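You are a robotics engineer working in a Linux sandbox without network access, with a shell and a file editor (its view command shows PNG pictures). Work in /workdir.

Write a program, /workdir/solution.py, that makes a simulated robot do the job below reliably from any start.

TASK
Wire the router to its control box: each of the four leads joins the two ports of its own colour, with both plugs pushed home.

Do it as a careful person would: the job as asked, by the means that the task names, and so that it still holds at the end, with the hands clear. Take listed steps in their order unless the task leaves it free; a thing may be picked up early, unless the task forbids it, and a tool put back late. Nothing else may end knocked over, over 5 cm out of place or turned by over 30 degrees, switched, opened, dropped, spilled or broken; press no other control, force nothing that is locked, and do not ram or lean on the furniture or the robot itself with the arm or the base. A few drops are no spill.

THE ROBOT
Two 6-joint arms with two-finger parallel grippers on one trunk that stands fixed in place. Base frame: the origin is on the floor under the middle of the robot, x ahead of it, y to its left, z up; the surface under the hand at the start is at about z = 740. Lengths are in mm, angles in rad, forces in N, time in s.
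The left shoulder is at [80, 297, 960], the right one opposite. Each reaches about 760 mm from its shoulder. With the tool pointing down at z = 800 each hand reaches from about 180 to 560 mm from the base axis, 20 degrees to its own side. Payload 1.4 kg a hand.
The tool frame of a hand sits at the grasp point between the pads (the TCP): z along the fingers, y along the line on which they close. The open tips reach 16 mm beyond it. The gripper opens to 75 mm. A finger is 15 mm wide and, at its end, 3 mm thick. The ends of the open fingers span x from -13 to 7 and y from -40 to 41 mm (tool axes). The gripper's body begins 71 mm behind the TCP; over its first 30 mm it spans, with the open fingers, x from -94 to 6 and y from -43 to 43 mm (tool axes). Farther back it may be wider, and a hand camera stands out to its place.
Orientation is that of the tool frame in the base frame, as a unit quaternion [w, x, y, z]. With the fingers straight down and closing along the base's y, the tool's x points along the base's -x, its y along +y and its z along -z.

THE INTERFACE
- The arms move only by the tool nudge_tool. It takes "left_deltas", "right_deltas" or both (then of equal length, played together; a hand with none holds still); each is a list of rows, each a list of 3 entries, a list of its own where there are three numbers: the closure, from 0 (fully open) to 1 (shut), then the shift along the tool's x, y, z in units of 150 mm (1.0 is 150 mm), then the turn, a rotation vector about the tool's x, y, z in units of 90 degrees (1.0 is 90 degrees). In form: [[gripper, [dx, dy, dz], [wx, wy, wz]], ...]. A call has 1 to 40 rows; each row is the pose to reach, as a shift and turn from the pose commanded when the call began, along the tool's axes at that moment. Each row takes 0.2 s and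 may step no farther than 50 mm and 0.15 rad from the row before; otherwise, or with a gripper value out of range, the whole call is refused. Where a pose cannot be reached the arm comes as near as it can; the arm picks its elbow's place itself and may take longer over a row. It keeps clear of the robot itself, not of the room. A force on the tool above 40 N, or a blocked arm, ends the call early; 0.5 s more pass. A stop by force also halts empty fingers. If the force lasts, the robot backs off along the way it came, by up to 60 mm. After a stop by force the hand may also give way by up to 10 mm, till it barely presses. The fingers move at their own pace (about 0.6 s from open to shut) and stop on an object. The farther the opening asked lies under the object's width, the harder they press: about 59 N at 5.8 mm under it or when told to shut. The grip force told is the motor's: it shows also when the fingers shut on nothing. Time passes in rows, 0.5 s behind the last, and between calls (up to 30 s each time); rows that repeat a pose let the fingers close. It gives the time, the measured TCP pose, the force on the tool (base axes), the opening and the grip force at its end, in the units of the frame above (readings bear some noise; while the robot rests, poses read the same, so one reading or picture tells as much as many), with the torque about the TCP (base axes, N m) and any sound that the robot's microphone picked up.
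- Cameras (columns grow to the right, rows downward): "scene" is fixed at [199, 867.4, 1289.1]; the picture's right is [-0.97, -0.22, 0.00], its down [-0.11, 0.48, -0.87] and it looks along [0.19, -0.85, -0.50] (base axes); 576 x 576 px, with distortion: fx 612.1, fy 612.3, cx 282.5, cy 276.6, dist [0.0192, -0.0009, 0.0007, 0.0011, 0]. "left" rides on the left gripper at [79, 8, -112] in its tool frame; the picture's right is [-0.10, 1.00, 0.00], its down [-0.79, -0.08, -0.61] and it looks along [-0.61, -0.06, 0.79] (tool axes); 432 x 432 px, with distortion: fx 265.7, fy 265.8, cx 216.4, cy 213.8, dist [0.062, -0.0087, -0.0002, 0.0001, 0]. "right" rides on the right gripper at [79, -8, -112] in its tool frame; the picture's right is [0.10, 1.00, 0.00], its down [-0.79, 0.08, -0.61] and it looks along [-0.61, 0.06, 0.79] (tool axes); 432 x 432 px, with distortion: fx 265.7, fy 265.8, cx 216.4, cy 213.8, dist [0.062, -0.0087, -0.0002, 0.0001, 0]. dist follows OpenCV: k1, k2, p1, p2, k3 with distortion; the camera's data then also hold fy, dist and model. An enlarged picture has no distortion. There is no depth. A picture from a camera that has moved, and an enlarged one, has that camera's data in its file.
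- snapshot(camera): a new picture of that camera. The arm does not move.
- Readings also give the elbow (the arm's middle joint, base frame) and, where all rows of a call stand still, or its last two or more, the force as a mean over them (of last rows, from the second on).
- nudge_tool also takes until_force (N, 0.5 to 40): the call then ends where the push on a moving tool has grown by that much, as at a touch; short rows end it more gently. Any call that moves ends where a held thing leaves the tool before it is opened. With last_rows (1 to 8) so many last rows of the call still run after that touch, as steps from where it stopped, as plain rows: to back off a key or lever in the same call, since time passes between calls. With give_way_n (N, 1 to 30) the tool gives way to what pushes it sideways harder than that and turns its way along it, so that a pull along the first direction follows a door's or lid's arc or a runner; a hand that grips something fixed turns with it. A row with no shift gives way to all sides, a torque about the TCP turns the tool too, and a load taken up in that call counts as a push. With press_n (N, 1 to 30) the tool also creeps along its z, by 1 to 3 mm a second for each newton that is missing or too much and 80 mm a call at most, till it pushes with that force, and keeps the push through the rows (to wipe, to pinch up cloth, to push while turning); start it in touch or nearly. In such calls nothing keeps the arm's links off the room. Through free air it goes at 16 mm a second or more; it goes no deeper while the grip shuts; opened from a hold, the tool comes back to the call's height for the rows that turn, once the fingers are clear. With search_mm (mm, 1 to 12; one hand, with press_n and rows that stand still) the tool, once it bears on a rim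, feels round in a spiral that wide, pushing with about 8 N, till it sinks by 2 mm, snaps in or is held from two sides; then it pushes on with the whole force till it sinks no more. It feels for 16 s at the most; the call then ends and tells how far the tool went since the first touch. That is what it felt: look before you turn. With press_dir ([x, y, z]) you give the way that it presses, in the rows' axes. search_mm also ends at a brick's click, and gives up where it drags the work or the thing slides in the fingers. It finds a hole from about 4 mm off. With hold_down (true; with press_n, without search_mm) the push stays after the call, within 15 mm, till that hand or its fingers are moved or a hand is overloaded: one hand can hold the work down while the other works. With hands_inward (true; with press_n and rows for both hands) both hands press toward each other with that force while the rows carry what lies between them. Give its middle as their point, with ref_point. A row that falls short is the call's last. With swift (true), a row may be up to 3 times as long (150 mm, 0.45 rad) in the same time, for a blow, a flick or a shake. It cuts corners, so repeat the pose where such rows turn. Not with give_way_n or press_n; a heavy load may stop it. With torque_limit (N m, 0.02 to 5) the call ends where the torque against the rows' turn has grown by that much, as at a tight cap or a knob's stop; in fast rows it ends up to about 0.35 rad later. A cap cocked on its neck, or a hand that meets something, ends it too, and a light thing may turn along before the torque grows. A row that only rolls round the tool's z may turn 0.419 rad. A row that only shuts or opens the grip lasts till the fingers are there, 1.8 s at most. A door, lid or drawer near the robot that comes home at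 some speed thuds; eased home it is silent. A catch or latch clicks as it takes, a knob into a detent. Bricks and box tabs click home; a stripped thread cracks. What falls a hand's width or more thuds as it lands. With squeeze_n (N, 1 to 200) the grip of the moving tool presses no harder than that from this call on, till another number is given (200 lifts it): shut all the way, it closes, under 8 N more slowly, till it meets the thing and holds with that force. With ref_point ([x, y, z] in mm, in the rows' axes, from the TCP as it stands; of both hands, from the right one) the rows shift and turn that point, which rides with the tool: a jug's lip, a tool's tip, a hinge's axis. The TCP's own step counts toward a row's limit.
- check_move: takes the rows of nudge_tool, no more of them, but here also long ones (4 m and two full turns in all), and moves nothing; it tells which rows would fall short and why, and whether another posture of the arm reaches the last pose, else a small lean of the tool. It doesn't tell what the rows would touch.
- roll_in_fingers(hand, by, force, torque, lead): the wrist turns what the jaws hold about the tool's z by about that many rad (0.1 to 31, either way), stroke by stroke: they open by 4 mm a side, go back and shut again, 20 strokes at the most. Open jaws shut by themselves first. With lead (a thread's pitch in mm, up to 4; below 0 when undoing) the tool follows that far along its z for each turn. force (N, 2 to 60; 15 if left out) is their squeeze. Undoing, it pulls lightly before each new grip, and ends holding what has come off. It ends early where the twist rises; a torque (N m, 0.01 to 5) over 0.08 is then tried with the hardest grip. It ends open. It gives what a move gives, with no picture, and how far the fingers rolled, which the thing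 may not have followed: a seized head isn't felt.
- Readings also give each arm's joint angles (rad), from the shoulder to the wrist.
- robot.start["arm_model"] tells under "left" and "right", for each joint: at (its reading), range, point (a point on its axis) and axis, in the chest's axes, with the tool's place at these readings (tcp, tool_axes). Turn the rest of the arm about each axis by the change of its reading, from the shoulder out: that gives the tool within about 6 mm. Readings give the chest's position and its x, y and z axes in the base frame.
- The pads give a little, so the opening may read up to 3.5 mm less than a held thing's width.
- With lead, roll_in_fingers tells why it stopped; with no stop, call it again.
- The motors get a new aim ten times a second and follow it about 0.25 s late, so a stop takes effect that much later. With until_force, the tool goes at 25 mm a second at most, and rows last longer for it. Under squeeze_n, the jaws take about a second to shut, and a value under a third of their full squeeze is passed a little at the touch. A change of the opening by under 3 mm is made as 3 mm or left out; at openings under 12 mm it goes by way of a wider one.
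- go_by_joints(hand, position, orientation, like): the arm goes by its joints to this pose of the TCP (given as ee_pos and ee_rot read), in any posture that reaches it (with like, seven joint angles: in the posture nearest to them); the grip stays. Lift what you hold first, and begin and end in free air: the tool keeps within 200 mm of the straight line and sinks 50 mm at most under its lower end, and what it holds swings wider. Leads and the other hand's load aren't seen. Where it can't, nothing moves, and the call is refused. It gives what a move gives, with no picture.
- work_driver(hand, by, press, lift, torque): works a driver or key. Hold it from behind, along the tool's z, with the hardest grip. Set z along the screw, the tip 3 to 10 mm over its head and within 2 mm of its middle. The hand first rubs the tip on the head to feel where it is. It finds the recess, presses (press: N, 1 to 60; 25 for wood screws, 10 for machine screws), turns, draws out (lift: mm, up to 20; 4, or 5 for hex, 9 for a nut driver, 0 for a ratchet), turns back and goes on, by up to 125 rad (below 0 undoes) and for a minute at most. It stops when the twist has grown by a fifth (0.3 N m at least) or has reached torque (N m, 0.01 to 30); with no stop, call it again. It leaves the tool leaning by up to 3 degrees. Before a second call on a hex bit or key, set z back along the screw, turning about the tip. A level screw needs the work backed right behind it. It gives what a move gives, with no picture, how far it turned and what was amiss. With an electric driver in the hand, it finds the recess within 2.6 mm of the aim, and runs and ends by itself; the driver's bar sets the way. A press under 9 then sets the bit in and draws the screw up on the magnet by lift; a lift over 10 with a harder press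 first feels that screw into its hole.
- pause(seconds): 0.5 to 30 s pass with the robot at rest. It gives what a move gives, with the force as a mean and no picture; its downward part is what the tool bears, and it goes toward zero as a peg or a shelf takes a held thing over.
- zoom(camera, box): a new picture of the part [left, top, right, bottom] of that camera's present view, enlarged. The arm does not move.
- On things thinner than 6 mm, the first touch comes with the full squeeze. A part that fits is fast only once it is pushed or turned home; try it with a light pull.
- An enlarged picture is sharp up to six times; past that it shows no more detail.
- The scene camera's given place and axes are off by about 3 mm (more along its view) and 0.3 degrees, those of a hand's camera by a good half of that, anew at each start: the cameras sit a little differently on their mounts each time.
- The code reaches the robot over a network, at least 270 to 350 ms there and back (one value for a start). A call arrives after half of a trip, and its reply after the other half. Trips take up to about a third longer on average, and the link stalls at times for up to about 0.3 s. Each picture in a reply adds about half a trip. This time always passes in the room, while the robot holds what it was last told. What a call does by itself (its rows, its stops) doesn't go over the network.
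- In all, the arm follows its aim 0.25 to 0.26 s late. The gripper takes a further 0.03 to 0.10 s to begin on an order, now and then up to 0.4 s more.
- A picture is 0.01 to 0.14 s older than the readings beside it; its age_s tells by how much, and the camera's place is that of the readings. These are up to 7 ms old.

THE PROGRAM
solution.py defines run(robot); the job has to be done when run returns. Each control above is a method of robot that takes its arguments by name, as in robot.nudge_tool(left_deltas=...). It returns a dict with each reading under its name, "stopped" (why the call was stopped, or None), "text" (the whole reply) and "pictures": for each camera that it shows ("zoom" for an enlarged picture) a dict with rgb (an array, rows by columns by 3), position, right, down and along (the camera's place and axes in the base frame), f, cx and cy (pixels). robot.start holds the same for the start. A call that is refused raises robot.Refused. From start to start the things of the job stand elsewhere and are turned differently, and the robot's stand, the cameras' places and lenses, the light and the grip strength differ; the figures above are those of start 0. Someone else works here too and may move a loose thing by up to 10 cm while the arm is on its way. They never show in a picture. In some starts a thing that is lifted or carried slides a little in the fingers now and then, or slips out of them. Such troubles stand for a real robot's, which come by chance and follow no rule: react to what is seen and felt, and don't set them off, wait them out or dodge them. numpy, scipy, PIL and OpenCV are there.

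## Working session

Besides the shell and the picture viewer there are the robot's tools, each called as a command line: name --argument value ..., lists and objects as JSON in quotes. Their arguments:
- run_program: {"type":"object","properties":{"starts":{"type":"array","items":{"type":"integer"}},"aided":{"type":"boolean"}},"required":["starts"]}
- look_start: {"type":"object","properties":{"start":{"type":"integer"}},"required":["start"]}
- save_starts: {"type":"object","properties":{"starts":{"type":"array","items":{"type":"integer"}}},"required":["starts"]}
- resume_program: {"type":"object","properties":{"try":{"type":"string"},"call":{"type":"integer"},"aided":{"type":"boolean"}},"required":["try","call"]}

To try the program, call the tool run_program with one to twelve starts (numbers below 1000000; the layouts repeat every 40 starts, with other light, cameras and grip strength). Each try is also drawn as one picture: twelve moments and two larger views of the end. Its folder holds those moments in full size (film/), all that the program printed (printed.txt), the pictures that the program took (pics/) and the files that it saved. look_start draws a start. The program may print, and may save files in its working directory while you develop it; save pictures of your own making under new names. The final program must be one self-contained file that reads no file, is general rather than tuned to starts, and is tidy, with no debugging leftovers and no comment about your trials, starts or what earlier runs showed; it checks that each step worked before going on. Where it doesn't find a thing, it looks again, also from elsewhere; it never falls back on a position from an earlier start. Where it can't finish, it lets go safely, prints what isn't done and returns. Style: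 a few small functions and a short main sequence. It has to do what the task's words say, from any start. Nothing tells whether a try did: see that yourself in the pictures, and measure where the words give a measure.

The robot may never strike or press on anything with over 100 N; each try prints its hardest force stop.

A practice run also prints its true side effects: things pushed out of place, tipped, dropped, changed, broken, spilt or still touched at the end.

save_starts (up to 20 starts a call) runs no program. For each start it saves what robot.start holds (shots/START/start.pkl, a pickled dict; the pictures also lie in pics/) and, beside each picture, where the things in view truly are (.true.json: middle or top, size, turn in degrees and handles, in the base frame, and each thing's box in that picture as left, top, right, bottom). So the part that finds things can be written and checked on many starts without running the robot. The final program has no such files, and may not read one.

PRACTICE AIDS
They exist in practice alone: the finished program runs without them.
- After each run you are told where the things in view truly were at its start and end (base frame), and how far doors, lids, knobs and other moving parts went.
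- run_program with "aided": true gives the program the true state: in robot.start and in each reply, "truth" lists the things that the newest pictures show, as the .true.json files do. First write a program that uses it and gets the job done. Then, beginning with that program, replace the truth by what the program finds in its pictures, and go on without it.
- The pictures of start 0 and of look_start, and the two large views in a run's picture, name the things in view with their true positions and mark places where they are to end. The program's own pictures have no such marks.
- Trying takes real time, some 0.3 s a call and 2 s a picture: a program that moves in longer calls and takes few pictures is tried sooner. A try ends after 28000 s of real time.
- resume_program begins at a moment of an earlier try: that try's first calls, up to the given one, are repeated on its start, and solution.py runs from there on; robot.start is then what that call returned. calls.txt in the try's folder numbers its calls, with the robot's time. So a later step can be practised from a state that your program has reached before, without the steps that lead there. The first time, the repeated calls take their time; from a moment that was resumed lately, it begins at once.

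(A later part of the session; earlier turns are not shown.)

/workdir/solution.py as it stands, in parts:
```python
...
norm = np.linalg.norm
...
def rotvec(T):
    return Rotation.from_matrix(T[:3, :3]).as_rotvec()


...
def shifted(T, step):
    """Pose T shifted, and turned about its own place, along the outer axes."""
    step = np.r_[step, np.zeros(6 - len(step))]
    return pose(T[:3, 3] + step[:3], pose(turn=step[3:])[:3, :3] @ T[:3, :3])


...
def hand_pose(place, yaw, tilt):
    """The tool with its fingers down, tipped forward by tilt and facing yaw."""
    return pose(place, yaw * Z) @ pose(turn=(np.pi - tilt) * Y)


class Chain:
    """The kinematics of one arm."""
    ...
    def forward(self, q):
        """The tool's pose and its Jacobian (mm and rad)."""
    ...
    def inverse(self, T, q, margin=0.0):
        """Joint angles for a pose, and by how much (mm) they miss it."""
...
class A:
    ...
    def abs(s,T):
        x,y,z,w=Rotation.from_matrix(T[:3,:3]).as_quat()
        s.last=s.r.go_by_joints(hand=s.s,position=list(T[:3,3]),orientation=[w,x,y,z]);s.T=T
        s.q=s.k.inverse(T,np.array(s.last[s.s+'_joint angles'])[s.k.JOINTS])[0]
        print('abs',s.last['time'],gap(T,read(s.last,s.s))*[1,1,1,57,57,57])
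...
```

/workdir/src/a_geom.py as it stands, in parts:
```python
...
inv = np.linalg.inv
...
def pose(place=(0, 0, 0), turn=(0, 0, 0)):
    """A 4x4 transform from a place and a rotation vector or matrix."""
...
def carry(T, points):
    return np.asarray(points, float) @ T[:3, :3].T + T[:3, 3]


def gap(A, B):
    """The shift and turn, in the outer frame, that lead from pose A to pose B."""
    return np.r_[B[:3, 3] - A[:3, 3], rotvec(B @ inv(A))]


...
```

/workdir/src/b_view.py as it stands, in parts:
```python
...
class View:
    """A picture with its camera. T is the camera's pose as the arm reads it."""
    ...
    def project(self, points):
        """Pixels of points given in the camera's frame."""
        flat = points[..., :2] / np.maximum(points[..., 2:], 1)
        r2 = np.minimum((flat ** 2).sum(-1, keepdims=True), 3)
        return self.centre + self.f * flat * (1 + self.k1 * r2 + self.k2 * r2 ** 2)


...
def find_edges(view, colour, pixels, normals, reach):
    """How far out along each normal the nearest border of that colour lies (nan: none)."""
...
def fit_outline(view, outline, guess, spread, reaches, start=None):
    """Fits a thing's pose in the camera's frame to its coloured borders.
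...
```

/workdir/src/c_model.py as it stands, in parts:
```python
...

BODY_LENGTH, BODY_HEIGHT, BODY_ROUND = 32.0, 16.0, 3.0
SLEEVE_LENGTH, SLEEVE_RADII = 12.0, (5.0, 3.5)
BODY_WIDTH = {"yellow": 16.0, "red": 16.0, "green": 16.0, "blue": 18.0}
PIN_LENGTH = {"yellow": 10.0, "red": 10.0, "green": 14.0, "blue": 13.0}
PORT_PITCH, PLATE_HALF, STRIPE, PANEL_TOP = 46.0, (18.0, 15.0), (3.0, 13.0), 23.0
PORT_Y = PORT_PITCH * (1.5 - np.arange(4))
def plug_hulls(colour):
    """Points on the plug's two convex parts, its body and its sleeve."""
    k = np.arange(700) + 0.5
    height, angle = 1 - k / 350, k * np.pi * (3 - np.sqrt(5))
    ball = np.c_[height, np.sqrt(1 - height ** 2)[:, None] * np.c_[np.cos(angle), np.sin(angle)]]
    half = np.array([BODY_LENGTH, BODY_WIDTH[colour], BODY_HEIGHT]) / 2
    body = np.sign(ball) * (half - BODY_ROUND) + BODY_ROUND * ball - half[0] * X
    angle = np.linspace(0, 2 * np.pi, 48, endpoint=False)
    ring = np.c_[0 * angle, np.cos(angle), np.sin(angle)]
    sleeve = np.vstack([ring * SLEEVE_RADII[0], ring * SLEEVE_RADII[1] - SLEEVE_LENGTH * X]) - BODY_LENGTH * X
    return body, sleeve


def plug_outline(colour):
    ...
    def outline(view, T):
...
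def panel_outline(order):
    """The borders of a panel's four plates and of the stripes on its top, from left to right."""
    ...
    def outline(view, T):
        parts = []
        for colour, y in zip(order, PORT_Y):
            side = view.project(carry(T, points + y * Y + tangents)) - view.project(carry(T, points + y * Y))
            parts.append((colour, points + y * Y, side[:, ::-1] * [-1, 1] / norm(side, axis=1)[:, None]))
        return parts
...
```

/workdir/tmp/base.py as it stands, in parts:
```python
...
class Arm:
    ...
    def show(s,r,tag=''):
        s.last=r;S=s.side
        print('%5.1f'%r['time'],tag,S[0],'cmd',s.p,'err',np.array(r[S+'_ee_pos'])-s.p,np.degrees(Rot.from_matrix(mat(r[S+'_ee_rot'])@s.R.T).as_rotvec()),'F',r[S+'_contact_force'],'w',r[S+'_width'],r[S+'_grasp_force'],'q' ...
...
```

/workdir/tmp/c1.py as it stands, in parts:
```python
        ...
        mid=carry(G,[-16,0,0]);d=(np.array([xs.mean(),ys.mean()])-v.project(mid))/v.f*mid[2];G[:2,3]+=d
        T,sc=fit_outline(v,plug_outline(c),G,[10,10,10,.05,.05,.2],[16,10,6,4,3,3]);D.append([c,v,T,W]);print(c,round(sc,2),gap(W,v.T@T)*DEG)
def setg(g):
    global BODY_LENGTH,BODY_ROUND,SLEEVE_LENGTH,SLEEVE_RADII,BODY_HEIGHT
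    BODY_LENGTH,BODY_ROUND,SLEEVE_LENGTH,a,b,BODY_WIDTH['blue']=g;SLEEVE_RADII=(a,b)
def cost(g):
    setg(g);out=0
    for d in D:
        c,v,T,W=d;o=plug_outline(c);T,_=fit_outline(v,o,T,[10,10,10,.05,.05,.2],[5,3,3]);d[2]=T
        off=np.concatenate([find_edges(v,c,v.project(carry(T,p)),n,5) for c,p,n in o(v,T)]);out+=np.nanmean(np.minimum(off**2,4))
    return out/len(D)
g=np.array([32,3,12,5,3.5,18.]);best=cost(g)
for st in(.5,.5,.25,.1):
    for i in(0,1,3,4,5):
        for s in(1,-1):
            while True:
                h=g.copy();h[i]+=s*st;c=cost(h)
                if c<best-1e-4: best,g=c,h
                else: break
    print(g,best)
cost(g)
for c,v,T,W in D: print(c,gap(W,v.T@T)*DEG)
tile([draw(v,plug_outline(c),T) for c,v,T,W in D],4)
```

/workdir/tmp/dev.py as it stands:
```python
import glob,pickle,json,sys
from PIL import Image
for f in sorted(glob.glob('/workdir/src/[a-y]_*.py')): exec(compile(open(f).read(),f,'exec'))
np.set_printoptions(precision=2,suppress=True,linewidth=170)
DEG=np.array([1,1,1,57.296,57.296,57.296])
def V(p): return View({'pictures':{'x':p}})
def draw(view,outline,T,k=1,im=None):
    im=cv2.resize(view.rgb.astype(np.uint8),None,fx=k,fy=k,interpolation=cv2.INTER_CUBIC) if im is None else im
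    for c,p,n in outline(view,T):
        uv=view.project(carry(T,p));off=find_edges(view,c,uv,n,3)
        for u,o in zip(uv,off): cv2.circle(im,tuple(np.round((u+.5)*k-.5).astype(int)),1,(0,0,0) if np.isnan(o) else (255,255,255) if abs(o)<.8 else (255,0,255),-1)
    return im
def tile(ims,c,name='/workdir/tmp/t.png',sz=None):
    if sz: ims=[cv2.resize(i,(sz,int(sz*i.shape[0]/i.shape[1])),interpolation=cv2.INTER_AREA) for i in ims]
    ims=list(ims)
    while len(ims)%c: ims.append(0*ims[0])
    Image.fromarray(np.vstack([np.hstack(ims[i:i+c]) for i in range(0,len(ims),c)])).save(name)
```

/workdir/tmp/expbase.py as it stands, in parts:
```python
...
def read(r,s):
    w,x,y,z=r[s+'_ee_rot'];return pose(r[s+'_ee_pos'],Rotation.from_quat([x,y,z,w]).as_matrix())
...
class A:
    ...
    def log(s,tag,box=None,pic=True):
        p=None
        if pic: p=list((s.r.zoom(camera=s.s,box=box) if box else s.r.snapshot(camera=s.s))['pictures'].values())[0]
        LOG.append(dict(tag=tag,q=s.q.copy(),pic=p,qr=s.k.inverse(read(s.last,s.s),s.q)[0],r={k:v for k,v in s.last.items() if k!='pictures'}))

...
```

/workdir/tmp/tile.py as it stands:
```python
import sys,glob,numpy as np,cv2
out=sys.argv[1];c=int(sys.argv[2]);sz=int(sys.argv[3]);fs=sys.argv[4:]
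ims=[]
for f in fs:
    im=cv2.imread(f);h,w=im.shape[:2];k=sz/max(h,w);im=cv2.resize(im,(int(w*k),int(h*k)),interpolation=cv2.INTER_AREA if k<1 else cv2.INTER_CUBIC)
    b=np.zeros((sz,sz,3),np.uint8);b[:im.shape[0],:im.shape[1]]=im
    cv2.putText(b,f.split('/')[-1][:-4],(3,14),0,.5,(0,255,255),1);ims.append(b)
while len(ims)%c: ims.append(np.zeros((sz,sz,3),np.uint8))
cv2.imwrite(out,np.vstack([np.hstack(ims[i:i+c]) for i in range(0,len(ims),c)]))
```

View /workdir/tmp/t.png

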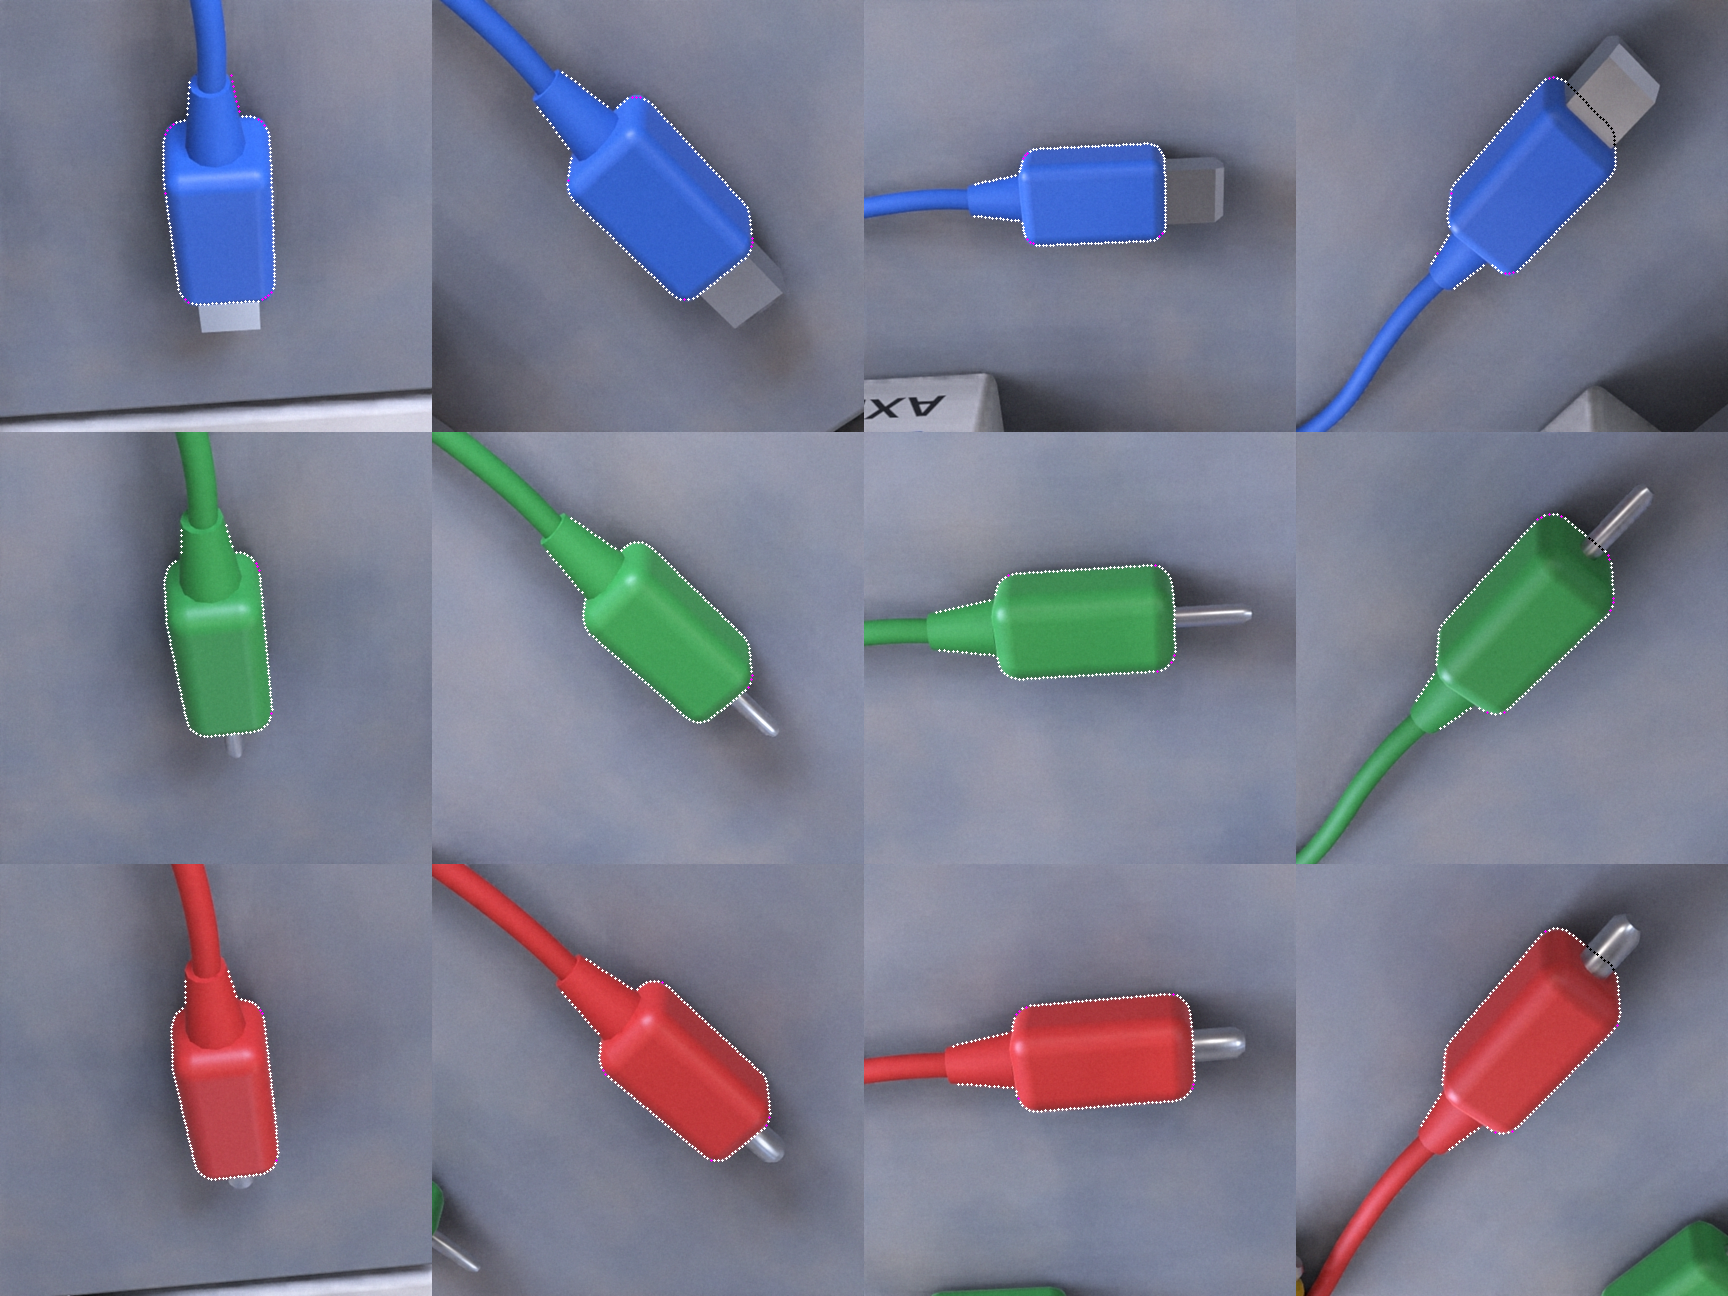

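```bash
cd /workdir; python3 - <<'E'
s=open('src/c_model.py').read()
s=s.replace('''BODY_LENGTH, BODY_HEIGHT, BODY_ROUND = 32.0, 16.0, 3.0''','''BODY_LENGTH, BODY_HEIGHT = 32.0, 16.0''')
s=s.replace('''PIN_LENGTH =''','''BODY_ROUND = {"yellow": 4.0, "red": 4.0, "green": 4.0, "blue": 3.0}
PIN_LENGTH =''')
s=s.replace('(half - BODY_ROUND) + BODY_ROUND * ball','(half - BODY_ROUND[colour]) + BODY_ROUND[colour] * ball')
open('src/c_model.py','w').write(s)
s=open('tmp/c1.py').read()
s=s[:s.index('def setg')]+'''
ALL=D
def setg(g):
    global BODY_LENGTH,SLEEVE_LENGTH,SLEEVE_RADII
    BODY_LENGTH,r,SLEEVE_LENGTH,a,b=g;SLEEVE_RADII=(a,b)
    for d in D: BODY_ROUND[d[0]]=r
def cost(g):
    setg(g);out=0
    for d in D:
        c,v,T,W=d;o=plug_outline(c);T,_=fit_outline(v,o,T,[10,10,10,.05,.05,.2],[3,3]);d[2]=T
        off=np.concatenate([find_edges(v,c,v.project(carry(T,p)),n,5) for c,p,n in o(v,T)]);out+=np.nanmean(np.minimum(off**2,4))
    return out/len(D)
for D,r in((ALL[:4],3),(ALL[4:],4)):
  g=np.array([32,r,12,5,3.3]);best=cost(g)
  for st in(.2,.1,.1,.05):
    for i in(1,3,4,0):
        for s in(1,-1):
            while True:
                h=g.copy();h[i]+=s*st;c=cost(h)
                if c<best-1e-4: best,g=c,h
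                else: break
    print(g,best)
  cost(g)
  for c,v,T,W in D: print(c,gap(W,v.T@T)*DEG)
'''
s=s.replace(";print(c,round(sc,2),gap(W,v.T@T)*DEG)","")
open('tmp/c1.py','w').write(s)
E
python3 tmp/c1.py
cat > tmp/c2.py <<'E'
exec(open('/workdir/tmp/dev.py').read())
o=panel_outline(['blue','yellow','red','green']);ims=[]
for run in('006','007'):
  L=pickle.load(open(f'/workdir/runs/{run}_start0/log.pkl','rb'));W=pose([541,303,783],[.028,0,0])
  for l in L:
    if l['pic'] is None or l['tag'][0] not in 'ps':continue
    v=V(l['pic']);G=inv(v.T)@W
    T,sc=fit_outline(v,o,G,[10,10,10,.1,.1,.1],[24,16,10,6,4,3,3]);W=v.T@T
    r=l.get('last') or l['r'];tcp=np.array(r['left_ee_pos'])
    print(l['tag'],round(sc,2),gap(np.eye(4),W)*DEG,'tcp err',carry(pose([541,303,783])@inv(W),tcp)-tcp);ims.append(draw(v,o,T))
tile(ims[:8:2]+ims[-4:],4)
E
python3 tmp/c2.py
```

```text
[32.   2.8 12.   5.   3.3] 0.07028480619630441
[32.   2.8 12.   5.   3.3] 0.07028480619630441
[32.   2.8 12.   5.   3.3] 0.07028480619630441
[32.1  2.8 12.   5.   3.3] 0.06584622962623392
blue [-1.12  4.06  0.35  0.62  0.49 -0.82]
blue [-0.96  3.18 -3.05  1.68  0.5  -0.87]
blue [-1.77  3.31 -2.46  1.7  -0.21 -1.03]
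blue [-0.15  4.89 -2.65  1.58  0.35 -0.67]
[32.4  4.  12.   5.   3.3] 0.07744896983693149
[32.1  4.1 12.   5.   3.2] 0.06195434794927861
[32.2  4.2 12.   5.   3.2] 0.06015514006132991
[32.05  4.2  12.    5.    3.15] 0.05746441457689922
green [-1.28  4.5   0.83  3.88  0.95 -0.38]
green [-2.79  4.37 -1.79  1.77  0.22 -0.34]
green [-2.66  2.08 -1.34  2.03  0.77 -0.59]
green [-1.77  4.38 -0.15  2.82 -0.52  0.19]
red [-1.59  5.64  1.33  3.49  1.12 -0.97]
red [-3.53  5.55 -0.93  1.83  1.1  -0.95]
red [-3.06  3.22 -0.42  2.33  1.35 -1.15]
red [-2.64  5.45  0.43  2.69 -0.02 -0.58]
p0 0.58 [540.6  300.94 783.56   1.72   0.03   0.34] tcp err [ 0.39  2.51 -0.52]
p2 0.6 [540.57 300.96 783.32   1.66   0.01   0.34] tcp err [ 0.41  2.51 -0.29]
p5 0.61 [540.89 301.03 783.16   1.71  -0.13   0.24] tcp err [ 0.13  2.42 -0.09]
p8 0.6 [541.5  301.1  782.8    1.78  -0.24   0.12] tcp err [-0.44  2.37  0.32]
p11 0.6 [541.93 300.95 782.3    1.84  -0.37  -0.04] tcp err [-0.83  2.54  0.87]
pend 0.61 [542.4  300.57 782.13   1.86  -0.45  -0.15] tcp err [-1.27  2.9   1.06]
press 0.61 [542.45 300.5  781.91   1.89  -0.53  -0.17] tcp err [-1.29  2.99  1.31]
s 0.49 [540.9  299.34 786.13   1.6   -0.42   0.24] tcp err [ 0.11  5.09 -0.72]
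s 0.45 [540.23 299.13 786.08   1.56  -0.3    0.18] tcp err [ 0.73  5.02 -0.77]
s 0.38 [540.04 298.84 786.32   1.57  -0.29   0.04] tcp err [ 1.02  4.83 -0.92]
s 0.38 [540.6  300.74 786.63   1.49  -0.31   0.22] tcp err [ 0.24  3.17 -1.28]
s 0.39 [541.09 301.18 787.05   1.48  -0.44   0.3 ] tcp err [-0.27  2.83 -1.6 ]
s 0.44 [541.22 301.53 787.18   1.47  -0.38   0.37] tcp err [-0.45  2.71 -1.98]
s 0.51 [541.5  301.76 787.02   1.48  -0.53   0.47] tcp err [-0.64  2.85 -1.8 ]
s 0.58 [541.54 302.06 786.63   1.4   -0.46   0.46] tcp err [-0.58  2.72 -1.73]
s 0.62 [541.94 302.35 786.69   1.4   -0.49   0.61] tcp err [-0.97  2.76 -1.92]
s 0.62 [541.55 300.46 786.13   1.4   -0.36   0.43] tcp err [-0.55  4.54 -1.44]
s 0.6 [540.8  299.73 785.7    1.46  -0.28   0.37] tcp err [ 0.14  5.3  -0.93]
s 0.57 [540.52 299.73 785.56   1.49  -0.24   0.38] tcp err [ 0.29  5.16 -0.62]
s 0.52 [540.28 299.24 785.65   1.54  -0.3    0.3 ] tcp err [ 0.62  5.34 -0.53]
s 0.44 [540.02 299.12 786.01   1.56  -0.34   0.23] tcp err [ 0.9   5.09 -0.66]
```

```bash
cd /workdir; sed -i 's/^BODY_ROUND = .*/BODY_ROUND = {"yellow": 4.15, "red": 4.15, "green": 4.15, "blue": 2.85}/; s/12.0, (5.0, 3.5)/12.0, (5.0, 3.2)/' src/c_model.py
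cat > src/d_arm.py <<'E'


# ---------------------------------------------------------------- the arms

FULL_OPENING = 75.0
STIFFNESS = np.array([80, 80, 80, 10, 10, 10]) * 1e3  # of the joints, N mm / rad
SLACK = np.array([7, 18, 15, 14, 7, 6]) * 1e-3  # how far friction holds a joint behind its order, rad


class Arm:
    """One arm, ordered joint by joint so that friction and softness can be made up for.

    T is the tool's pose as read, and error leads from there to the pose that the pictures show.
    """

    def __init__(self, robot, side):
        self.robot, self.side, self.chain = robot, side, Chain(robot.start, side)
        self.sign = 1 if side == "left" else -1
        self.take(robot.start)
        self.order, self.way, self.load = self.q.copy(), np.zeros(6), np.zeros(6)
        self.opening, self.error, self.synced = FULL_OPENING, np.eye(4), False
        self.lens = View({"pictures": {side: robot.start["pictures"][side]}})
        self.camera = inv(self.T) @ self.lens.T

    def take(self, reply):
        self.reply = reply
        w, x, y, z = reply[self.side + "_ee_rot"]
        self.T = pose(reply[self.side + "_ee_pos"], Rotation.from_quat([x, y, z, w]).as_matrix())
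        self.q = self.chain.inverse(self.T, np.array(reply[self.side + "_joint angles"])[Chain.JOINTS])[0]
        self.width = reply[self.side + "_width"]

    @property
    def here(self):
        return self.error @ self.T

    def sync(self):
        """Gives the present order anew as an absolute pose, since nudges only add to the last."""
        T = self.chain.forward(self.order)[0]
        x, y, z, w = Rotation.from_matrix(T[:3, :3]).as_quat()
        self.take(self.robot.go_by_joints(hand=self.side, position=T[:3, 3].tolist(), orientation=[w, x, y, z]))
        self.synced = True

    def play(self, orders, **options):
        """Plays joint orders, one a row. False if the robot stopped on the way."""
        steps = []
        for order in np.clip(orders, *self.chain.range.T):
            last = steps[-1] if steps else self.order
            step = gap(self.chain.forward(last)[0], self.chain.forward(order)[0])
            count = int(max(norm(step[:3]) / 45, norm(step[3:]) / 0.135)) + 1
            steps += list(np.linspace(last, order, count + 1)[1:])
        for first in range(0, len(steps), 40):
            origin, part = inv(self.chain.forward(self.order)[0]), steps[first:first + 40]
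            rows = [[1 - self.opening / FULL_OPENING, (D[:3, 3] / 150).tolist(), (rotvec(D) * 2 / np.pi).tolist()]
                    for D in (origin @ self.chain.forward(order)[0] for order in part)]
            self.take(self.robot.nudge_tool(**{self.side + "_deltas": rows}, **options))
            self.order = part[-1]
            if self.reply["stopped"]:
                self.order, self.way, self.load, self.synced = self.q.copy(), np.zeros(6), np.zeros(6), False
                return False
        return True

    def travel(self, *goals, speed=30.0, rest=3):
        """Moves along straight lines, by speed mm a row, leading each joint by its slack."""
        T, q, orders = self.T, self.q, []
        for goal in goals:
            step = gap(T, inv(self.error) @ goal)
            count = int(max(norm(step[:3]) / speed, norm(step[3:]) / 0.1)) + 1
            for k in range(1, count + 1):
                q, last = self.chain.inverse(shifted(T, step * k / count), q, 0.03)[0], q
                self.way = np.where(abs(q - last) > 1e-3, np.sign(q - last), self.way)
                orders.append(q + self.way * SLACK)
            T = shifted(T, step)
        self.load = np.zeros(6)
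        return self.play(orders + orders[-1:] * rest)

    def adjust(self, step, force=(0, 0, 0), gain=0.9):
        """Shifts and turns the tool a little while it pushes with force."""
        J = self.chain.forward(self.q)[1]
        weight = np.array([1, 1, 1, 100, 100, 100])
        A = J * weight[:, None]
        change = gain * np.linalg.solve(A.T @ A + 30 * np.eye(6), A.T @ (weight * step))
        way = np.where(abs(change) > 1e-3, np.sign(change), self.way)
        change = np.where(way * change > 0, change, 0)
        load = J[:3].T @ force / STIFFNESS
        order = self.order + change + 0.8 * (way - self.way) * SLACK + load - self.load
        self.way, self.load = way, load
        return self.play([order] * 3)

    def settle(self, goal, tolerance=1.0, tries=5):
        for _ in range(tries):
            step = gap(self.here, goal)
            if norm(step[:3]) < tolerance and norm(step[3:]) < 0.02 * tolerance:
                return True
            self.adjust(step)
        return False

    def grip(self, opening, **options):
        self.opening = opening
        return self.play([self.order] * 5, **options)

    def look(self, points=None, margin=0):
        """A picture, enlarged to the given points of the camera's frame."""
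        if points is None:
            return View(self.robot.snapshot(camera=self.side))
        pixels = np.clip(self.lens.project(np.array(points)), 0, self.lens.size)
        half = np.clip(np.ptp(pixels, axis=0).max() / 2 + margin, 36, self.lens.size.min() / 2)
        middle = np.clip((pixels.min(0) + pixels.max(0)) / 2, half, self.lens.size - half)
        return View(self.robot.zoom(camera=self.side, box=np.r_[middle - half, middle + half].round().tolist()))
E
cat > tmp/dbg.py <<'E'

import pickle
np.set_printoptions(precision=2,suppress=True,linewidth=170)
DEG=np.array([1,1,1,57.296,57.296,57.296])
LOG=[];NP=[0]
def draw(view,outline,T,tag):
    im=view.rgb.astype(np.uint8).copy()
    for c,p,n in outline(view,T):
        uv=view.project(carry(T,p));off=find_edges(view,c,uv,n,3)
        for u,o in zip(uv,off): cv2.circle(im,tuple(np.round(u).astype(int)),1,(0,0,0) if np.isnan(o) else (255,255,255) if abs(o)<.8 else (255,0,255),-1)
    NP[0]+=1;cv2.imwrite('d%03d_%s.jpg'%(NP[0],tag),im[...,::-1]);
def say(a,*k):
    r=a.reply;s=a.side
    print('%.1f'%r['time'],*k,'| F',r[s+'_contact_force'],'w',a.width,r[s+'_grasp_force'],'lag',(1000*(a.order-a.q)).round(),r['stopped'] or '',[ (k,v) for k,v in r.items() if 'sound' in k or 'hear' in k])
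E
cat > tmp/e.py <<'E'

def corners(G): return carry(G,[[x,y,z] for x in(-44,10) for y in(-9,9) for z in(-8,8)])
def see_plug(a,c,G,spread,reaches,margin,tag):
    v=a.look(corners(G),margin);o=plug_outline(c)
    T,sc=fit_outline(v,o,G,spread,reaches);draw(v,o,T,tag);return T,sc,v
def see_panel(a,order,W,tag,reaches=(16,10,6,4,3,3),y=0):
    G=inv(a.here@a.camera)@W
    v=a.look(carry(G,[[0,y+dy,z] for dy in(-70,70) for z in(-15,23)]),0);o=panel_outline(order)
    T,sc=fit_outline(v,o,G,[10,10,10,.1,.1,.1],reaches);draw(v,o,T,tag)
    a.error=W@inv(T)@inv(a.camera)@inv(a.T);return sc
def run(robot):
    a=Arm(robot,'left');a.sync();c='green';order=['blue','yellow','red','green']
    W=pose([541,303,782])
    P=pose([412,398+29-14,748],np.pi/2*Z)
    GR=hand_pose([-23,0,12],0,np.radians(32))
    a.opening=32
    a.travel(shifted(P@GR,[0,-10,45]));say(a,'hover',gap(a.here,shifted(P@GR,[0,-10,45]))*DEG)
    for up in(45,16,0):
        G=inv(a.here@a.camera)@P
        T,sc,v=see_plug(a,c,G,[10,10,10,.05,.05,.2],[40,24,16,10,6,4,3,3] if up==45 else [16,10,6,4,3,3],20,'plug')
        print('seen',sc,gap(P,a.here@a.camera@T)*DEG);P=a.here@a.camera@T
        if up==0:break
        goal=shifted(P@GR,[0,0,16 if up==45 else 0])
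        a.travel(goal,speed=8);say(a,'travel',gap(a.here,goal)*DEG)
        for i in range(4):
            a.adjust(gap(a.here,goal));say(a,'adjust',gap(a.here,goal)*DEG)
    print('before',gap(inv(GR),a.camera@T)*DEG)
    a.grip(0);say(a,'shut')
    H,sc,v=see_plug(a,c,T,[5,5,5,.1,.1,.1],[16,10,6,4,3,3],5,'shut');print('shut',sc,gap(inv(GR),a.camera@H)*DEG)
    a.travel(shifted(a.here,[0,0,50]),speed=15);say(a,'up')
    H,sc,v=see_plug(a,c,H,[5,5,5,.1,.1,.1],[16,10,6,4,3,3],5,'up');print('up',sc,gap(inv(GR),a.camera@H)*DEG)
    port=W@pose([0,PORT_Y[3],0])
    def goal(d): return port@pose([-d-PIN_LENGTH[c],0,0])@inv(a.camera@H)
    a.travel(shifted(goal(35),[0,0,10]));say(a,'front');a.look();a.look(None)
    H,sc,v=see_plug(a,c,H,[5,5,5,.1,.1,.1],[16,10,6,4,3,3],5,'front');print('front',sc,gap(inv(GR),a.camera@H)*DEG)
    print(see_panel(a,order,W,'panel',(24,16,10,6,4,3,3),PORT_Y[3]+20))
    a.travel(goal(14),speed=8)
    for d in(12,10,8,6,4,2,0,-1,-2):
        sc=see_panel(a,order,W,'panel',y=PORT_Y[3]+20);say(a,'next',d,round(sc,2),gap(port,a.here@a.camera@H@pose([PIN_LENGTH[c],0,0]))*DEG)
        a.adjust(gap(a.here,goal(d)))
    sc=see_panel(a,order,W,'panel',y=PORT_Y[3]+20);say(a,'end',round(sc,2),gap(port,a.here@a.camera@H@pose([PIN_LENGTH[c],0,0]))*DEG)
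    for f in(2,4,6,8,10,12,14,16,18,20):
        st=gap(a.here,goal(0));st[0]=0
        a.adjust(st,force=f*X,gain=.6)
        sc=see_panel(a,order,W,'panel',y=PORT_Y[3]+20);e=gap(port,a.here@a.camera@H@pose([PIN_LENGTH[c],0,0]));say(a,'push',f,round(sc,2),e*DEG)
        if 'click' in a.reply['text']: print(a.reply['text'])
    H,sc,v=see_plug(a,c,H,[5,5,5,.1,.1,.1],[16,10,6,4,3,3],5,'in');print('in',sc,gap(inv(GR),a.camera@H)*DEG)
    a.adjust(np.zeros(6));say(a,'relax');a.grip(30);say(a,'open');a.travel(a.here@pose([0,0,-50]),speed=10);a.look()
E
cat src/[a-d]_*.py tmp/dbg.py tmp/e.py > solution.py
```

```text
(no output)
```

run_program --starts '[0]' --aided true

```text
start 0: the program ran to its end; ended at 83 s after 69 calls; force stops 0; side effects: none; picture: runs/010_start0/film.png
truly, at the start (base frame, mm): yellow lead middle [353.0, 66.0, 744.0]; yellow plug middle [346.0, 326.0, 748.0], turned 3.0 degrees; yellow plug middle [347.0, -193.0, 748.0], turned 178.0 degrees; red lead middle [365.0, 166.0, 744.0]; red plug middle [347.0, 423.0, 748.0], turned 2.0 degrees; red plug middle [372.0, -92.0, 748.0], turned 178.0 degrees; green lead middle [412.0, 136.0, 743.0]; green plug middle [412.0, 398.0, 748.0], turned 0.0 degrees; green plug middle [414.0, -126.0, 748.0], turned -180.0 degrees; blue lead middle [488.0, 168.0, 743.0]; blue plug middle [494.0, 429.0, 748.0], turned -1.0 degrees; blue plug middle [484.0, -93.0, 748.0], turned 179.0 degrees; side slat middle [460.0, -406.0, 763.0], turned 0.0 degrees; side slat middle [460.0, -368.0, 763.0], turned 0.0 degrees; side slat middle [460.0, -330.0, 763.0], turned 0.0 degrees; short divider middle [480.0, -275.0, 789.0], turned 0.0 degrees
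truly, at the end (base frame, mm): yellow lead middle [353.0, 66.0, 744.0]; yellow plug middle [346.0, 326.0, 748.0], turned 3.0 degrees; yellow plug middle [347.0, -193.0, 748.0], turned 178.0 degrees; red lead middle [364.0, 165.0, 744.0]; red plug middle [347.0, 423.0, 748.0], turned 2.0 degrees; red plug middle [372.0, -94.0, 748.0], turned 176.0 degrees; green lead middle [399.0, 80.0, 752.0]; green plug middle [519.0, 231.0, 785.0], turned -90.0 degrees; green plug middle [419.0, -166.0, 748.0], turned -177.0 degrees; blue lead middle [488.0, 168.0, 743.0]; blue plug middle [494.0, 429.0, 748.0], turned -1.0 degrees; blue plug middle [484.0, -93.0, 748.0], turned 179.0 degrees; side slat middle [460.0, -406.0, 763.0], turned 0.0 degrees; side slat middle [460.0, -368.0, 763.0], turned 0.0 degrees; side slat middle [460.0, -330.0, 763.0], turned 0.0 degrees; short divider middle [480.0, -275.0, 789.0], turned 0.0 degrees
. -29.  14.   7. -11.]  []
43.2 next 6 0.45 [-5.86 -1.27  0.37  0.05 -0.37 -0.05] | F [-7.4, 1.1, 0.4] w 15.1 59.0 lag [ -5.  20. -24.  18.   9.   2.]  []
45.2 next 4 0.45 [-5.07 -1.23  0.68  0.08 -0.2  -0.07] | F [-8.0, 0.3, 1.5] w 15.1 59.4 lag [ -8.  20. -25.  24.  -5.  -9.]  []
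47.2 next 2 0.43 [-4.76  0.17 -0.44  0.12 -0.01  0.07] | F [-6.9, 0.8, 0.9] w 15.0 58.7 lag [ -9.  19. -24.  21.  -6. -11.]  []
49.2 next 0 0.45 [-2.6  -0.01 -0.44  0.13 -0.02  0.09] | F [-8.2, 0.5, 1.1] w 15.0 59.0 lag [-10.  18. -24.  22.  -9. -11.]  []
51.1 next -1 0.44 [ 1.04  1.06  0.89 -0.05  0.04 -0.13] | F [-7.8, 1.1, 1.7] w 15.0 58.6 lag [ -7.  17. -19.  17.  -7.  -8.]  []
53.0 next -2 0.45 [ 1.04  1.06  0.56 -0.03  0.08 -0.12] | F [-6.6, 2.9, 2.0] w 15.0 59.2 lag [  2.  19. -19.  -8.   5.   3.]  []
55.0 end 0.44 [ 0.96  1.01 -0.73  0.02  0.17 -0.  ] | F [-6.9, 1.9, 2.8] w 15.0 59.2 lag [  4.  18. -19. -10.   8.   6.]  []
57.1 push 2 0.44 [ 2.2   1.16 -0.01  0.09 -0.06  0.02] | F [1.6, -0.1, -1.2] w 15.0 58.5 lag [  4. -14.  -4. -49.  10.   7.]  []
59.0 push 4 0.45 [ 2.51  0.65  0.31 -0.03 -0.07  0.21] | F [-8.1, 1.9, -2.3] w 15.0 58.9 lag [  3. -18. -35. -73.  17.   8.]  []
60.9 push 6 0.45 [ 2.26  0.63  0.38 -0.04 -0.09  0.09] | F [-8.9, 2.3, -3.1] w 15.0 59.2 lag [   2.  -22.  -45. -116.   19.   -5.]  []
63.0 push 8 0.46 [ 4.94  0.3  -0.38  0.01 -0.59  0.14] | F [-10.8, 2.3, 0.0] w 15.0 59.0 lag [  -1.   -3.  -55. -143.   20.   -5.]  []
64.9 push 10 0.46 [ 5.92  0.3  -0.38  0.05 -0.65  0.13] | F [-16.4, 2.8, -1.2] w 15.0 58.8 lag [  -1.   -9.  -65. -176.   11.   -7.]  []
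66.9 push 12 0.46 [ 9.46  0.32 -0.4   0.21 -0.79  0.27] | F [-19.1, 3.5, -1.8] w 15.0 58.9 lag [  -2.  -20.  -71. -203.   11.   -5.]  []
68.9 push 14 0.45 [ 9.86  0.4  -0.44  0.27 -0.72  0.41] | F [-20.1, 1.8, -3.0] w 15.0 59.3 lag [ -12.  -22.  -87. -235.    8.   -9.]  []
70.9 push 16 0.46 [ 9.87  0.33 -0.39  0.1  -0.57  0.14] | F [-22.0, 1.7, -3.5] w 15.0 59.0 lag [ -14.  -27.  -99. -272.    9.   -7.]  []
72.8 push 18 0.46 [10.22  0.39 -0.39  0.08 -0.5   0.16] | F [-21.6, 1.5, -5.2] w 15.0 59.6 lag [ -14.  -29. -115. -302.   13.   -7.]  []
74.8 push 20 0.46 [10.63  0.39 -0.39 -0.14 -0.25  0.09] | F [-25.7, 1.6, -5.2] w 15.0 59.4 lag [ -14.  -34. -125. -342.   19.   -9.]  []
in 0.2796610169491525 [ 0.6   0.86 -1.72 -0.55  0.28 -0.29]
78.1 relax | F [-3.0, 0.8, -1.7] w 15.0 59.4 lag [  0.  -1. -11.  47. -14.  -6.]  []
80.5 open | F [-0.1, 0.4, -1.0] w 30.0 0.0 lag [ -1.  -1. -12.  49. -18.  -8.]  []
```

```bash
cd /workdir; d=$(ls -d runs/* | tail -1); head -c 4500 $d/printed.txt; python3 tmp/tile.py tmp/t.png 5 340 $(ls $d/d0*.jpg | sed -n '1,8p;13p;17p;20p;27p;28p') $(ls $d/pics/*left.png | tail -2)
```

```text
5.9 hover [1.3  1.5  0.9  0.49 0.09 0.28] | F [-4.9, -1.2, 1.0] w 32.0 0.1 lag [ -7.  23. -26.  -5.  16.  11.]  []
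seen 0.9920634920634921 [-1.48  4.89  0.2   2.93  0.58 -0.01]
9.1 travel [ 1.23  1.6   1.31  0.55 -0.22 -0.17] | F [1.4, -1.1, 3.6] w 32.0 0.1 lag [ -7.  16.  15. -19.  16. -10.]  []
10.5 adjust [ 0.43 -1.    0.01 -0.3   0.11 -0.14] | F [4.2, -2.0, -1.7] w 32.0 0.0 lag [ -6. -12.  11. -14.  10. -12.]  []
11.9 adjust [-0.47 -1.2  -0.79 -0.3   0.06  0.01] | F [-2.8, -0.1, -2.6] w 32.0 0.1 lag [ -6. -12. -11.   8.  -6. -10.]  []
13.3 adjust [-0.87 -1.4  -1.29 -0.22  0.19 -0.12] | F [-2.0, -0.3, -2.0] w 32.0 0.1 lag [ -5. -11. -10.   8.  -9.  -0.]  []
14.7 adjust [-0.27  0.5   0.01 -0.07 -0.06  0.14] | F [-0.6, 1.0, 2.7] w 32.0 0.0 lag [  4.  17.  15.   7. -10.   0.]  []
seen 0.7933884297520661 [-0.22 -3.03 -0.1  -0.14 -0.31 -0.39]
17.3 travel [ 0.89 -1.3   1.07 -0.11 -0.17 -0.1 ] | F [1.0, 1.4, 3.8] w 32.0 0.0 lag [ 10.  15.  14. -12.  -9.   8.]  []
18.7 adjust [ 0.49 -1.    0.37 -0.29 -0.14 -0.18] | F [4.7, 1.8, -2.7] w 32.0 0.1 lag [ 10. -16.  17.   8. -14.   5.]  []
20.1 adjust [ 0.29 -0.1   0.27 -0.18 -0.14  0.08] | F [3.8, 0.7, -1.4] w 32.0 0.1 lag [  9. -18.  17. -15. -17.  -4.]  []
21.5 adjust [ 0.49 -1.2   0.37 -0.11 -0.21  0.05] | F [5.3, 0.0, -1.7] w 32.0 0.1 lag [  0. -19.  18. -15. -19.  -0.]  []
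22.9 adjust [ 0.09  0.2   0.67 -0.03 -0.14  0.08] | F [3.6, 1.3, -2.2] w 32.0 0.3 lag [ 10. -22.  19. -15. -19.   9.]  []
seen 0.7413793103448276 [ 1.22 -1.66  0.18 -0.21  0.5   0.07]
before [ 0.71 -1.3  -1.52 -0.38  0.24  0.09]
25.4 shut | F [4.7, 1.2, 0.5] w 15.1 59.0 lag [ 10. -20.  17. -16. -16.  10.]  []
shut 0.4661016949152542 [ 0.42  0.92 -1.88 -0.48 -0.21 -0.67]
28.2 up | F [-1.6, 0.3, -4.0] w 15.1 59.3 lag [  7. -28.  -9.   6.  -4.   4.]  []
up 0.4915254237288136 [ 0.35  0.8  -1.74 -0.17 -0.14 -0.44]
33.4 front | F [-4.3, 1.4, 2.0] w 15.1 58.7 lag [  5.  18. -21. -11.  -9. -10.]  []
front 0.3050847457627119 [ 0.45  0.86 -1.58 -1.04  0.2  -0.51]
0.37916666666666665
37.4 next 12 0.4 [-17.05  -0.76  -2.17  -0.32   0.53   0.03] | F [-6.6, 2.3, 1.2] w 15.1 58.9 lag [  6.  19. -25. -11.   9.  -9.]  []
39.3 next 10 0.41 [-11.59  -0.98   0.46  -0.08  -0.15  -0.03] | F [-6.1, 1.9, 1.6] w 15.1 58.3 lag [ -3.  19. -21. -13.  10. -11.]  []
41.3 next 8 0.42 [-11.46  -0.41   0.3    0.06  -0.12  -0.21] | F [-7.8, 1.4, 1.7] w 15.1 59.1 lag [ -5.  23. -29.  14.   7. -11.]  []
43.2 next 6 0.45 [-5.86 -1.27  0.37  0.05 -0.37 -0.05] | F [-7.4, 1.1, 0.4] w 15.1 59.0 lag [ -5.  20. -24.  18.   9.   2.]  []
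45.2 next 4 0.45 [-5.07 -1.23  0.68  0.08 -0.2  -0.07] | F [-8.0, 0.3, 1.5] w 15.1 59.4 lag [ -8.  20. -25.  24.  -5.  -9.]  []
47.2 next 2 0.43 [-4.76  0.17 -0.44  0.12 -0.01  0.07] | F [-6.9, 0.8, 0.9] w 15.0 58.7 lag [ -9.  19. -24.  21.  -6. -11.]  []
49.2 next 0 0.45 [-2.6  -0.01 -0.44  0.13 -0.02  0.09] | F [-8.2, 0.5, 1.1] w 15.0 59.0 lag [-10.  18. -24.  22.  -9. -11.]  []
51.1 next -1 0.44 [ 1.04  1.06  0.89 -0.05  0.04 -0.13] | F [-7.8, 1.1, 1.7] w 15.0 58.6 lag [ -7.  17. -19.  17.  -7.  -8.]  []
53.0 next -2 0.45 [ 1.04  1.06  0.56 -0.03  0.08 -0.12] | F [-6.6, 2.9, 2.0] w 15.0 59.2 lag [  2.  19. -19.  -8.   5.   3.]  []
55.0 end 0.44 [ 0.96  1.01 -0.73  0.02  0.17 -0.  ] | F [-6.9, 1.9, 2.8] w 15.0 59.2 lag [  4.  18. -19. -10.   8.   6.]  []
57.1 push 2 0.44 [ 2.2   1.16 -0.01  0.09 -0.06  0.02] | F [1.6, -0.1, -1.2] w 15.0 58.5 lag [  4. -14.  -4. -49.  10.   7.]  []
59.0 push 4 0.45 [ 2.51  0.65  0.31 -0.03 -0.07  0.21] | F [-8.1, 1.9, -2.3] w 15.0 58.9 lag [  3. -18. -35. -73.  17.   8.]  []
60.9 push 6 0.45 [ 2.26  0.63  0.38 -0.04 -0.09  0.09] | F [-8.9, 2.3, -3.1] w 15.0 59.2 lag [   2.  -22.  -45. -116.   19.   -5.]  []
63.0 push 8 0.46 [ 4.94  0.3  -0.38  0.01 -0.59  0.14] | F [-10.8, 2.3, 0.0] w 15.0 59.0 lag [  -1.   -3.  -55. -143.   20.   -5.]  []
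64.9 push 10 0.46 [ 5.92  0.3  -0.38  0.05 -0.65  0.13] | F [-16.4, 2.8, -1.2] w 15.0 58.8 lag [  -1.   -9.  -65. -176.   11.   -7.]  []
66.9 push 12 0.46 [ 9.46  0.32 -0.4   0.21 -0.79  0.27] | F [-19.1, 3.5, -1.8] w 15.0 58.9 lag [  -2.  -20.  -71. -203.   11.   -5.]  []
68.9 push 14 0.45 [ 9.86  0.4  -0.44  0.27 -0.72  0.41] | F [-20.1, 1.8, -3.0] w 15.0 59.3 lag [ -12.  -22.  -87. -235.    8.   -9.]  []
70.9 push 16 0.46 [ 9.87  0.33 -0.39  0.1  -0.57  0.14] | F [-22.0, 1.7, -3.5] w 15.0 59.0 lag [ -14.  -27.  -99. -272.    9.   -7.]  []
72.8 push 18 0.46 [10.22  0.39 -0.39  0.08 -0.5   0.16] | F [-21.6, 1.5, -5.2] w 15.0 59.6 lag [ -14.  -
```

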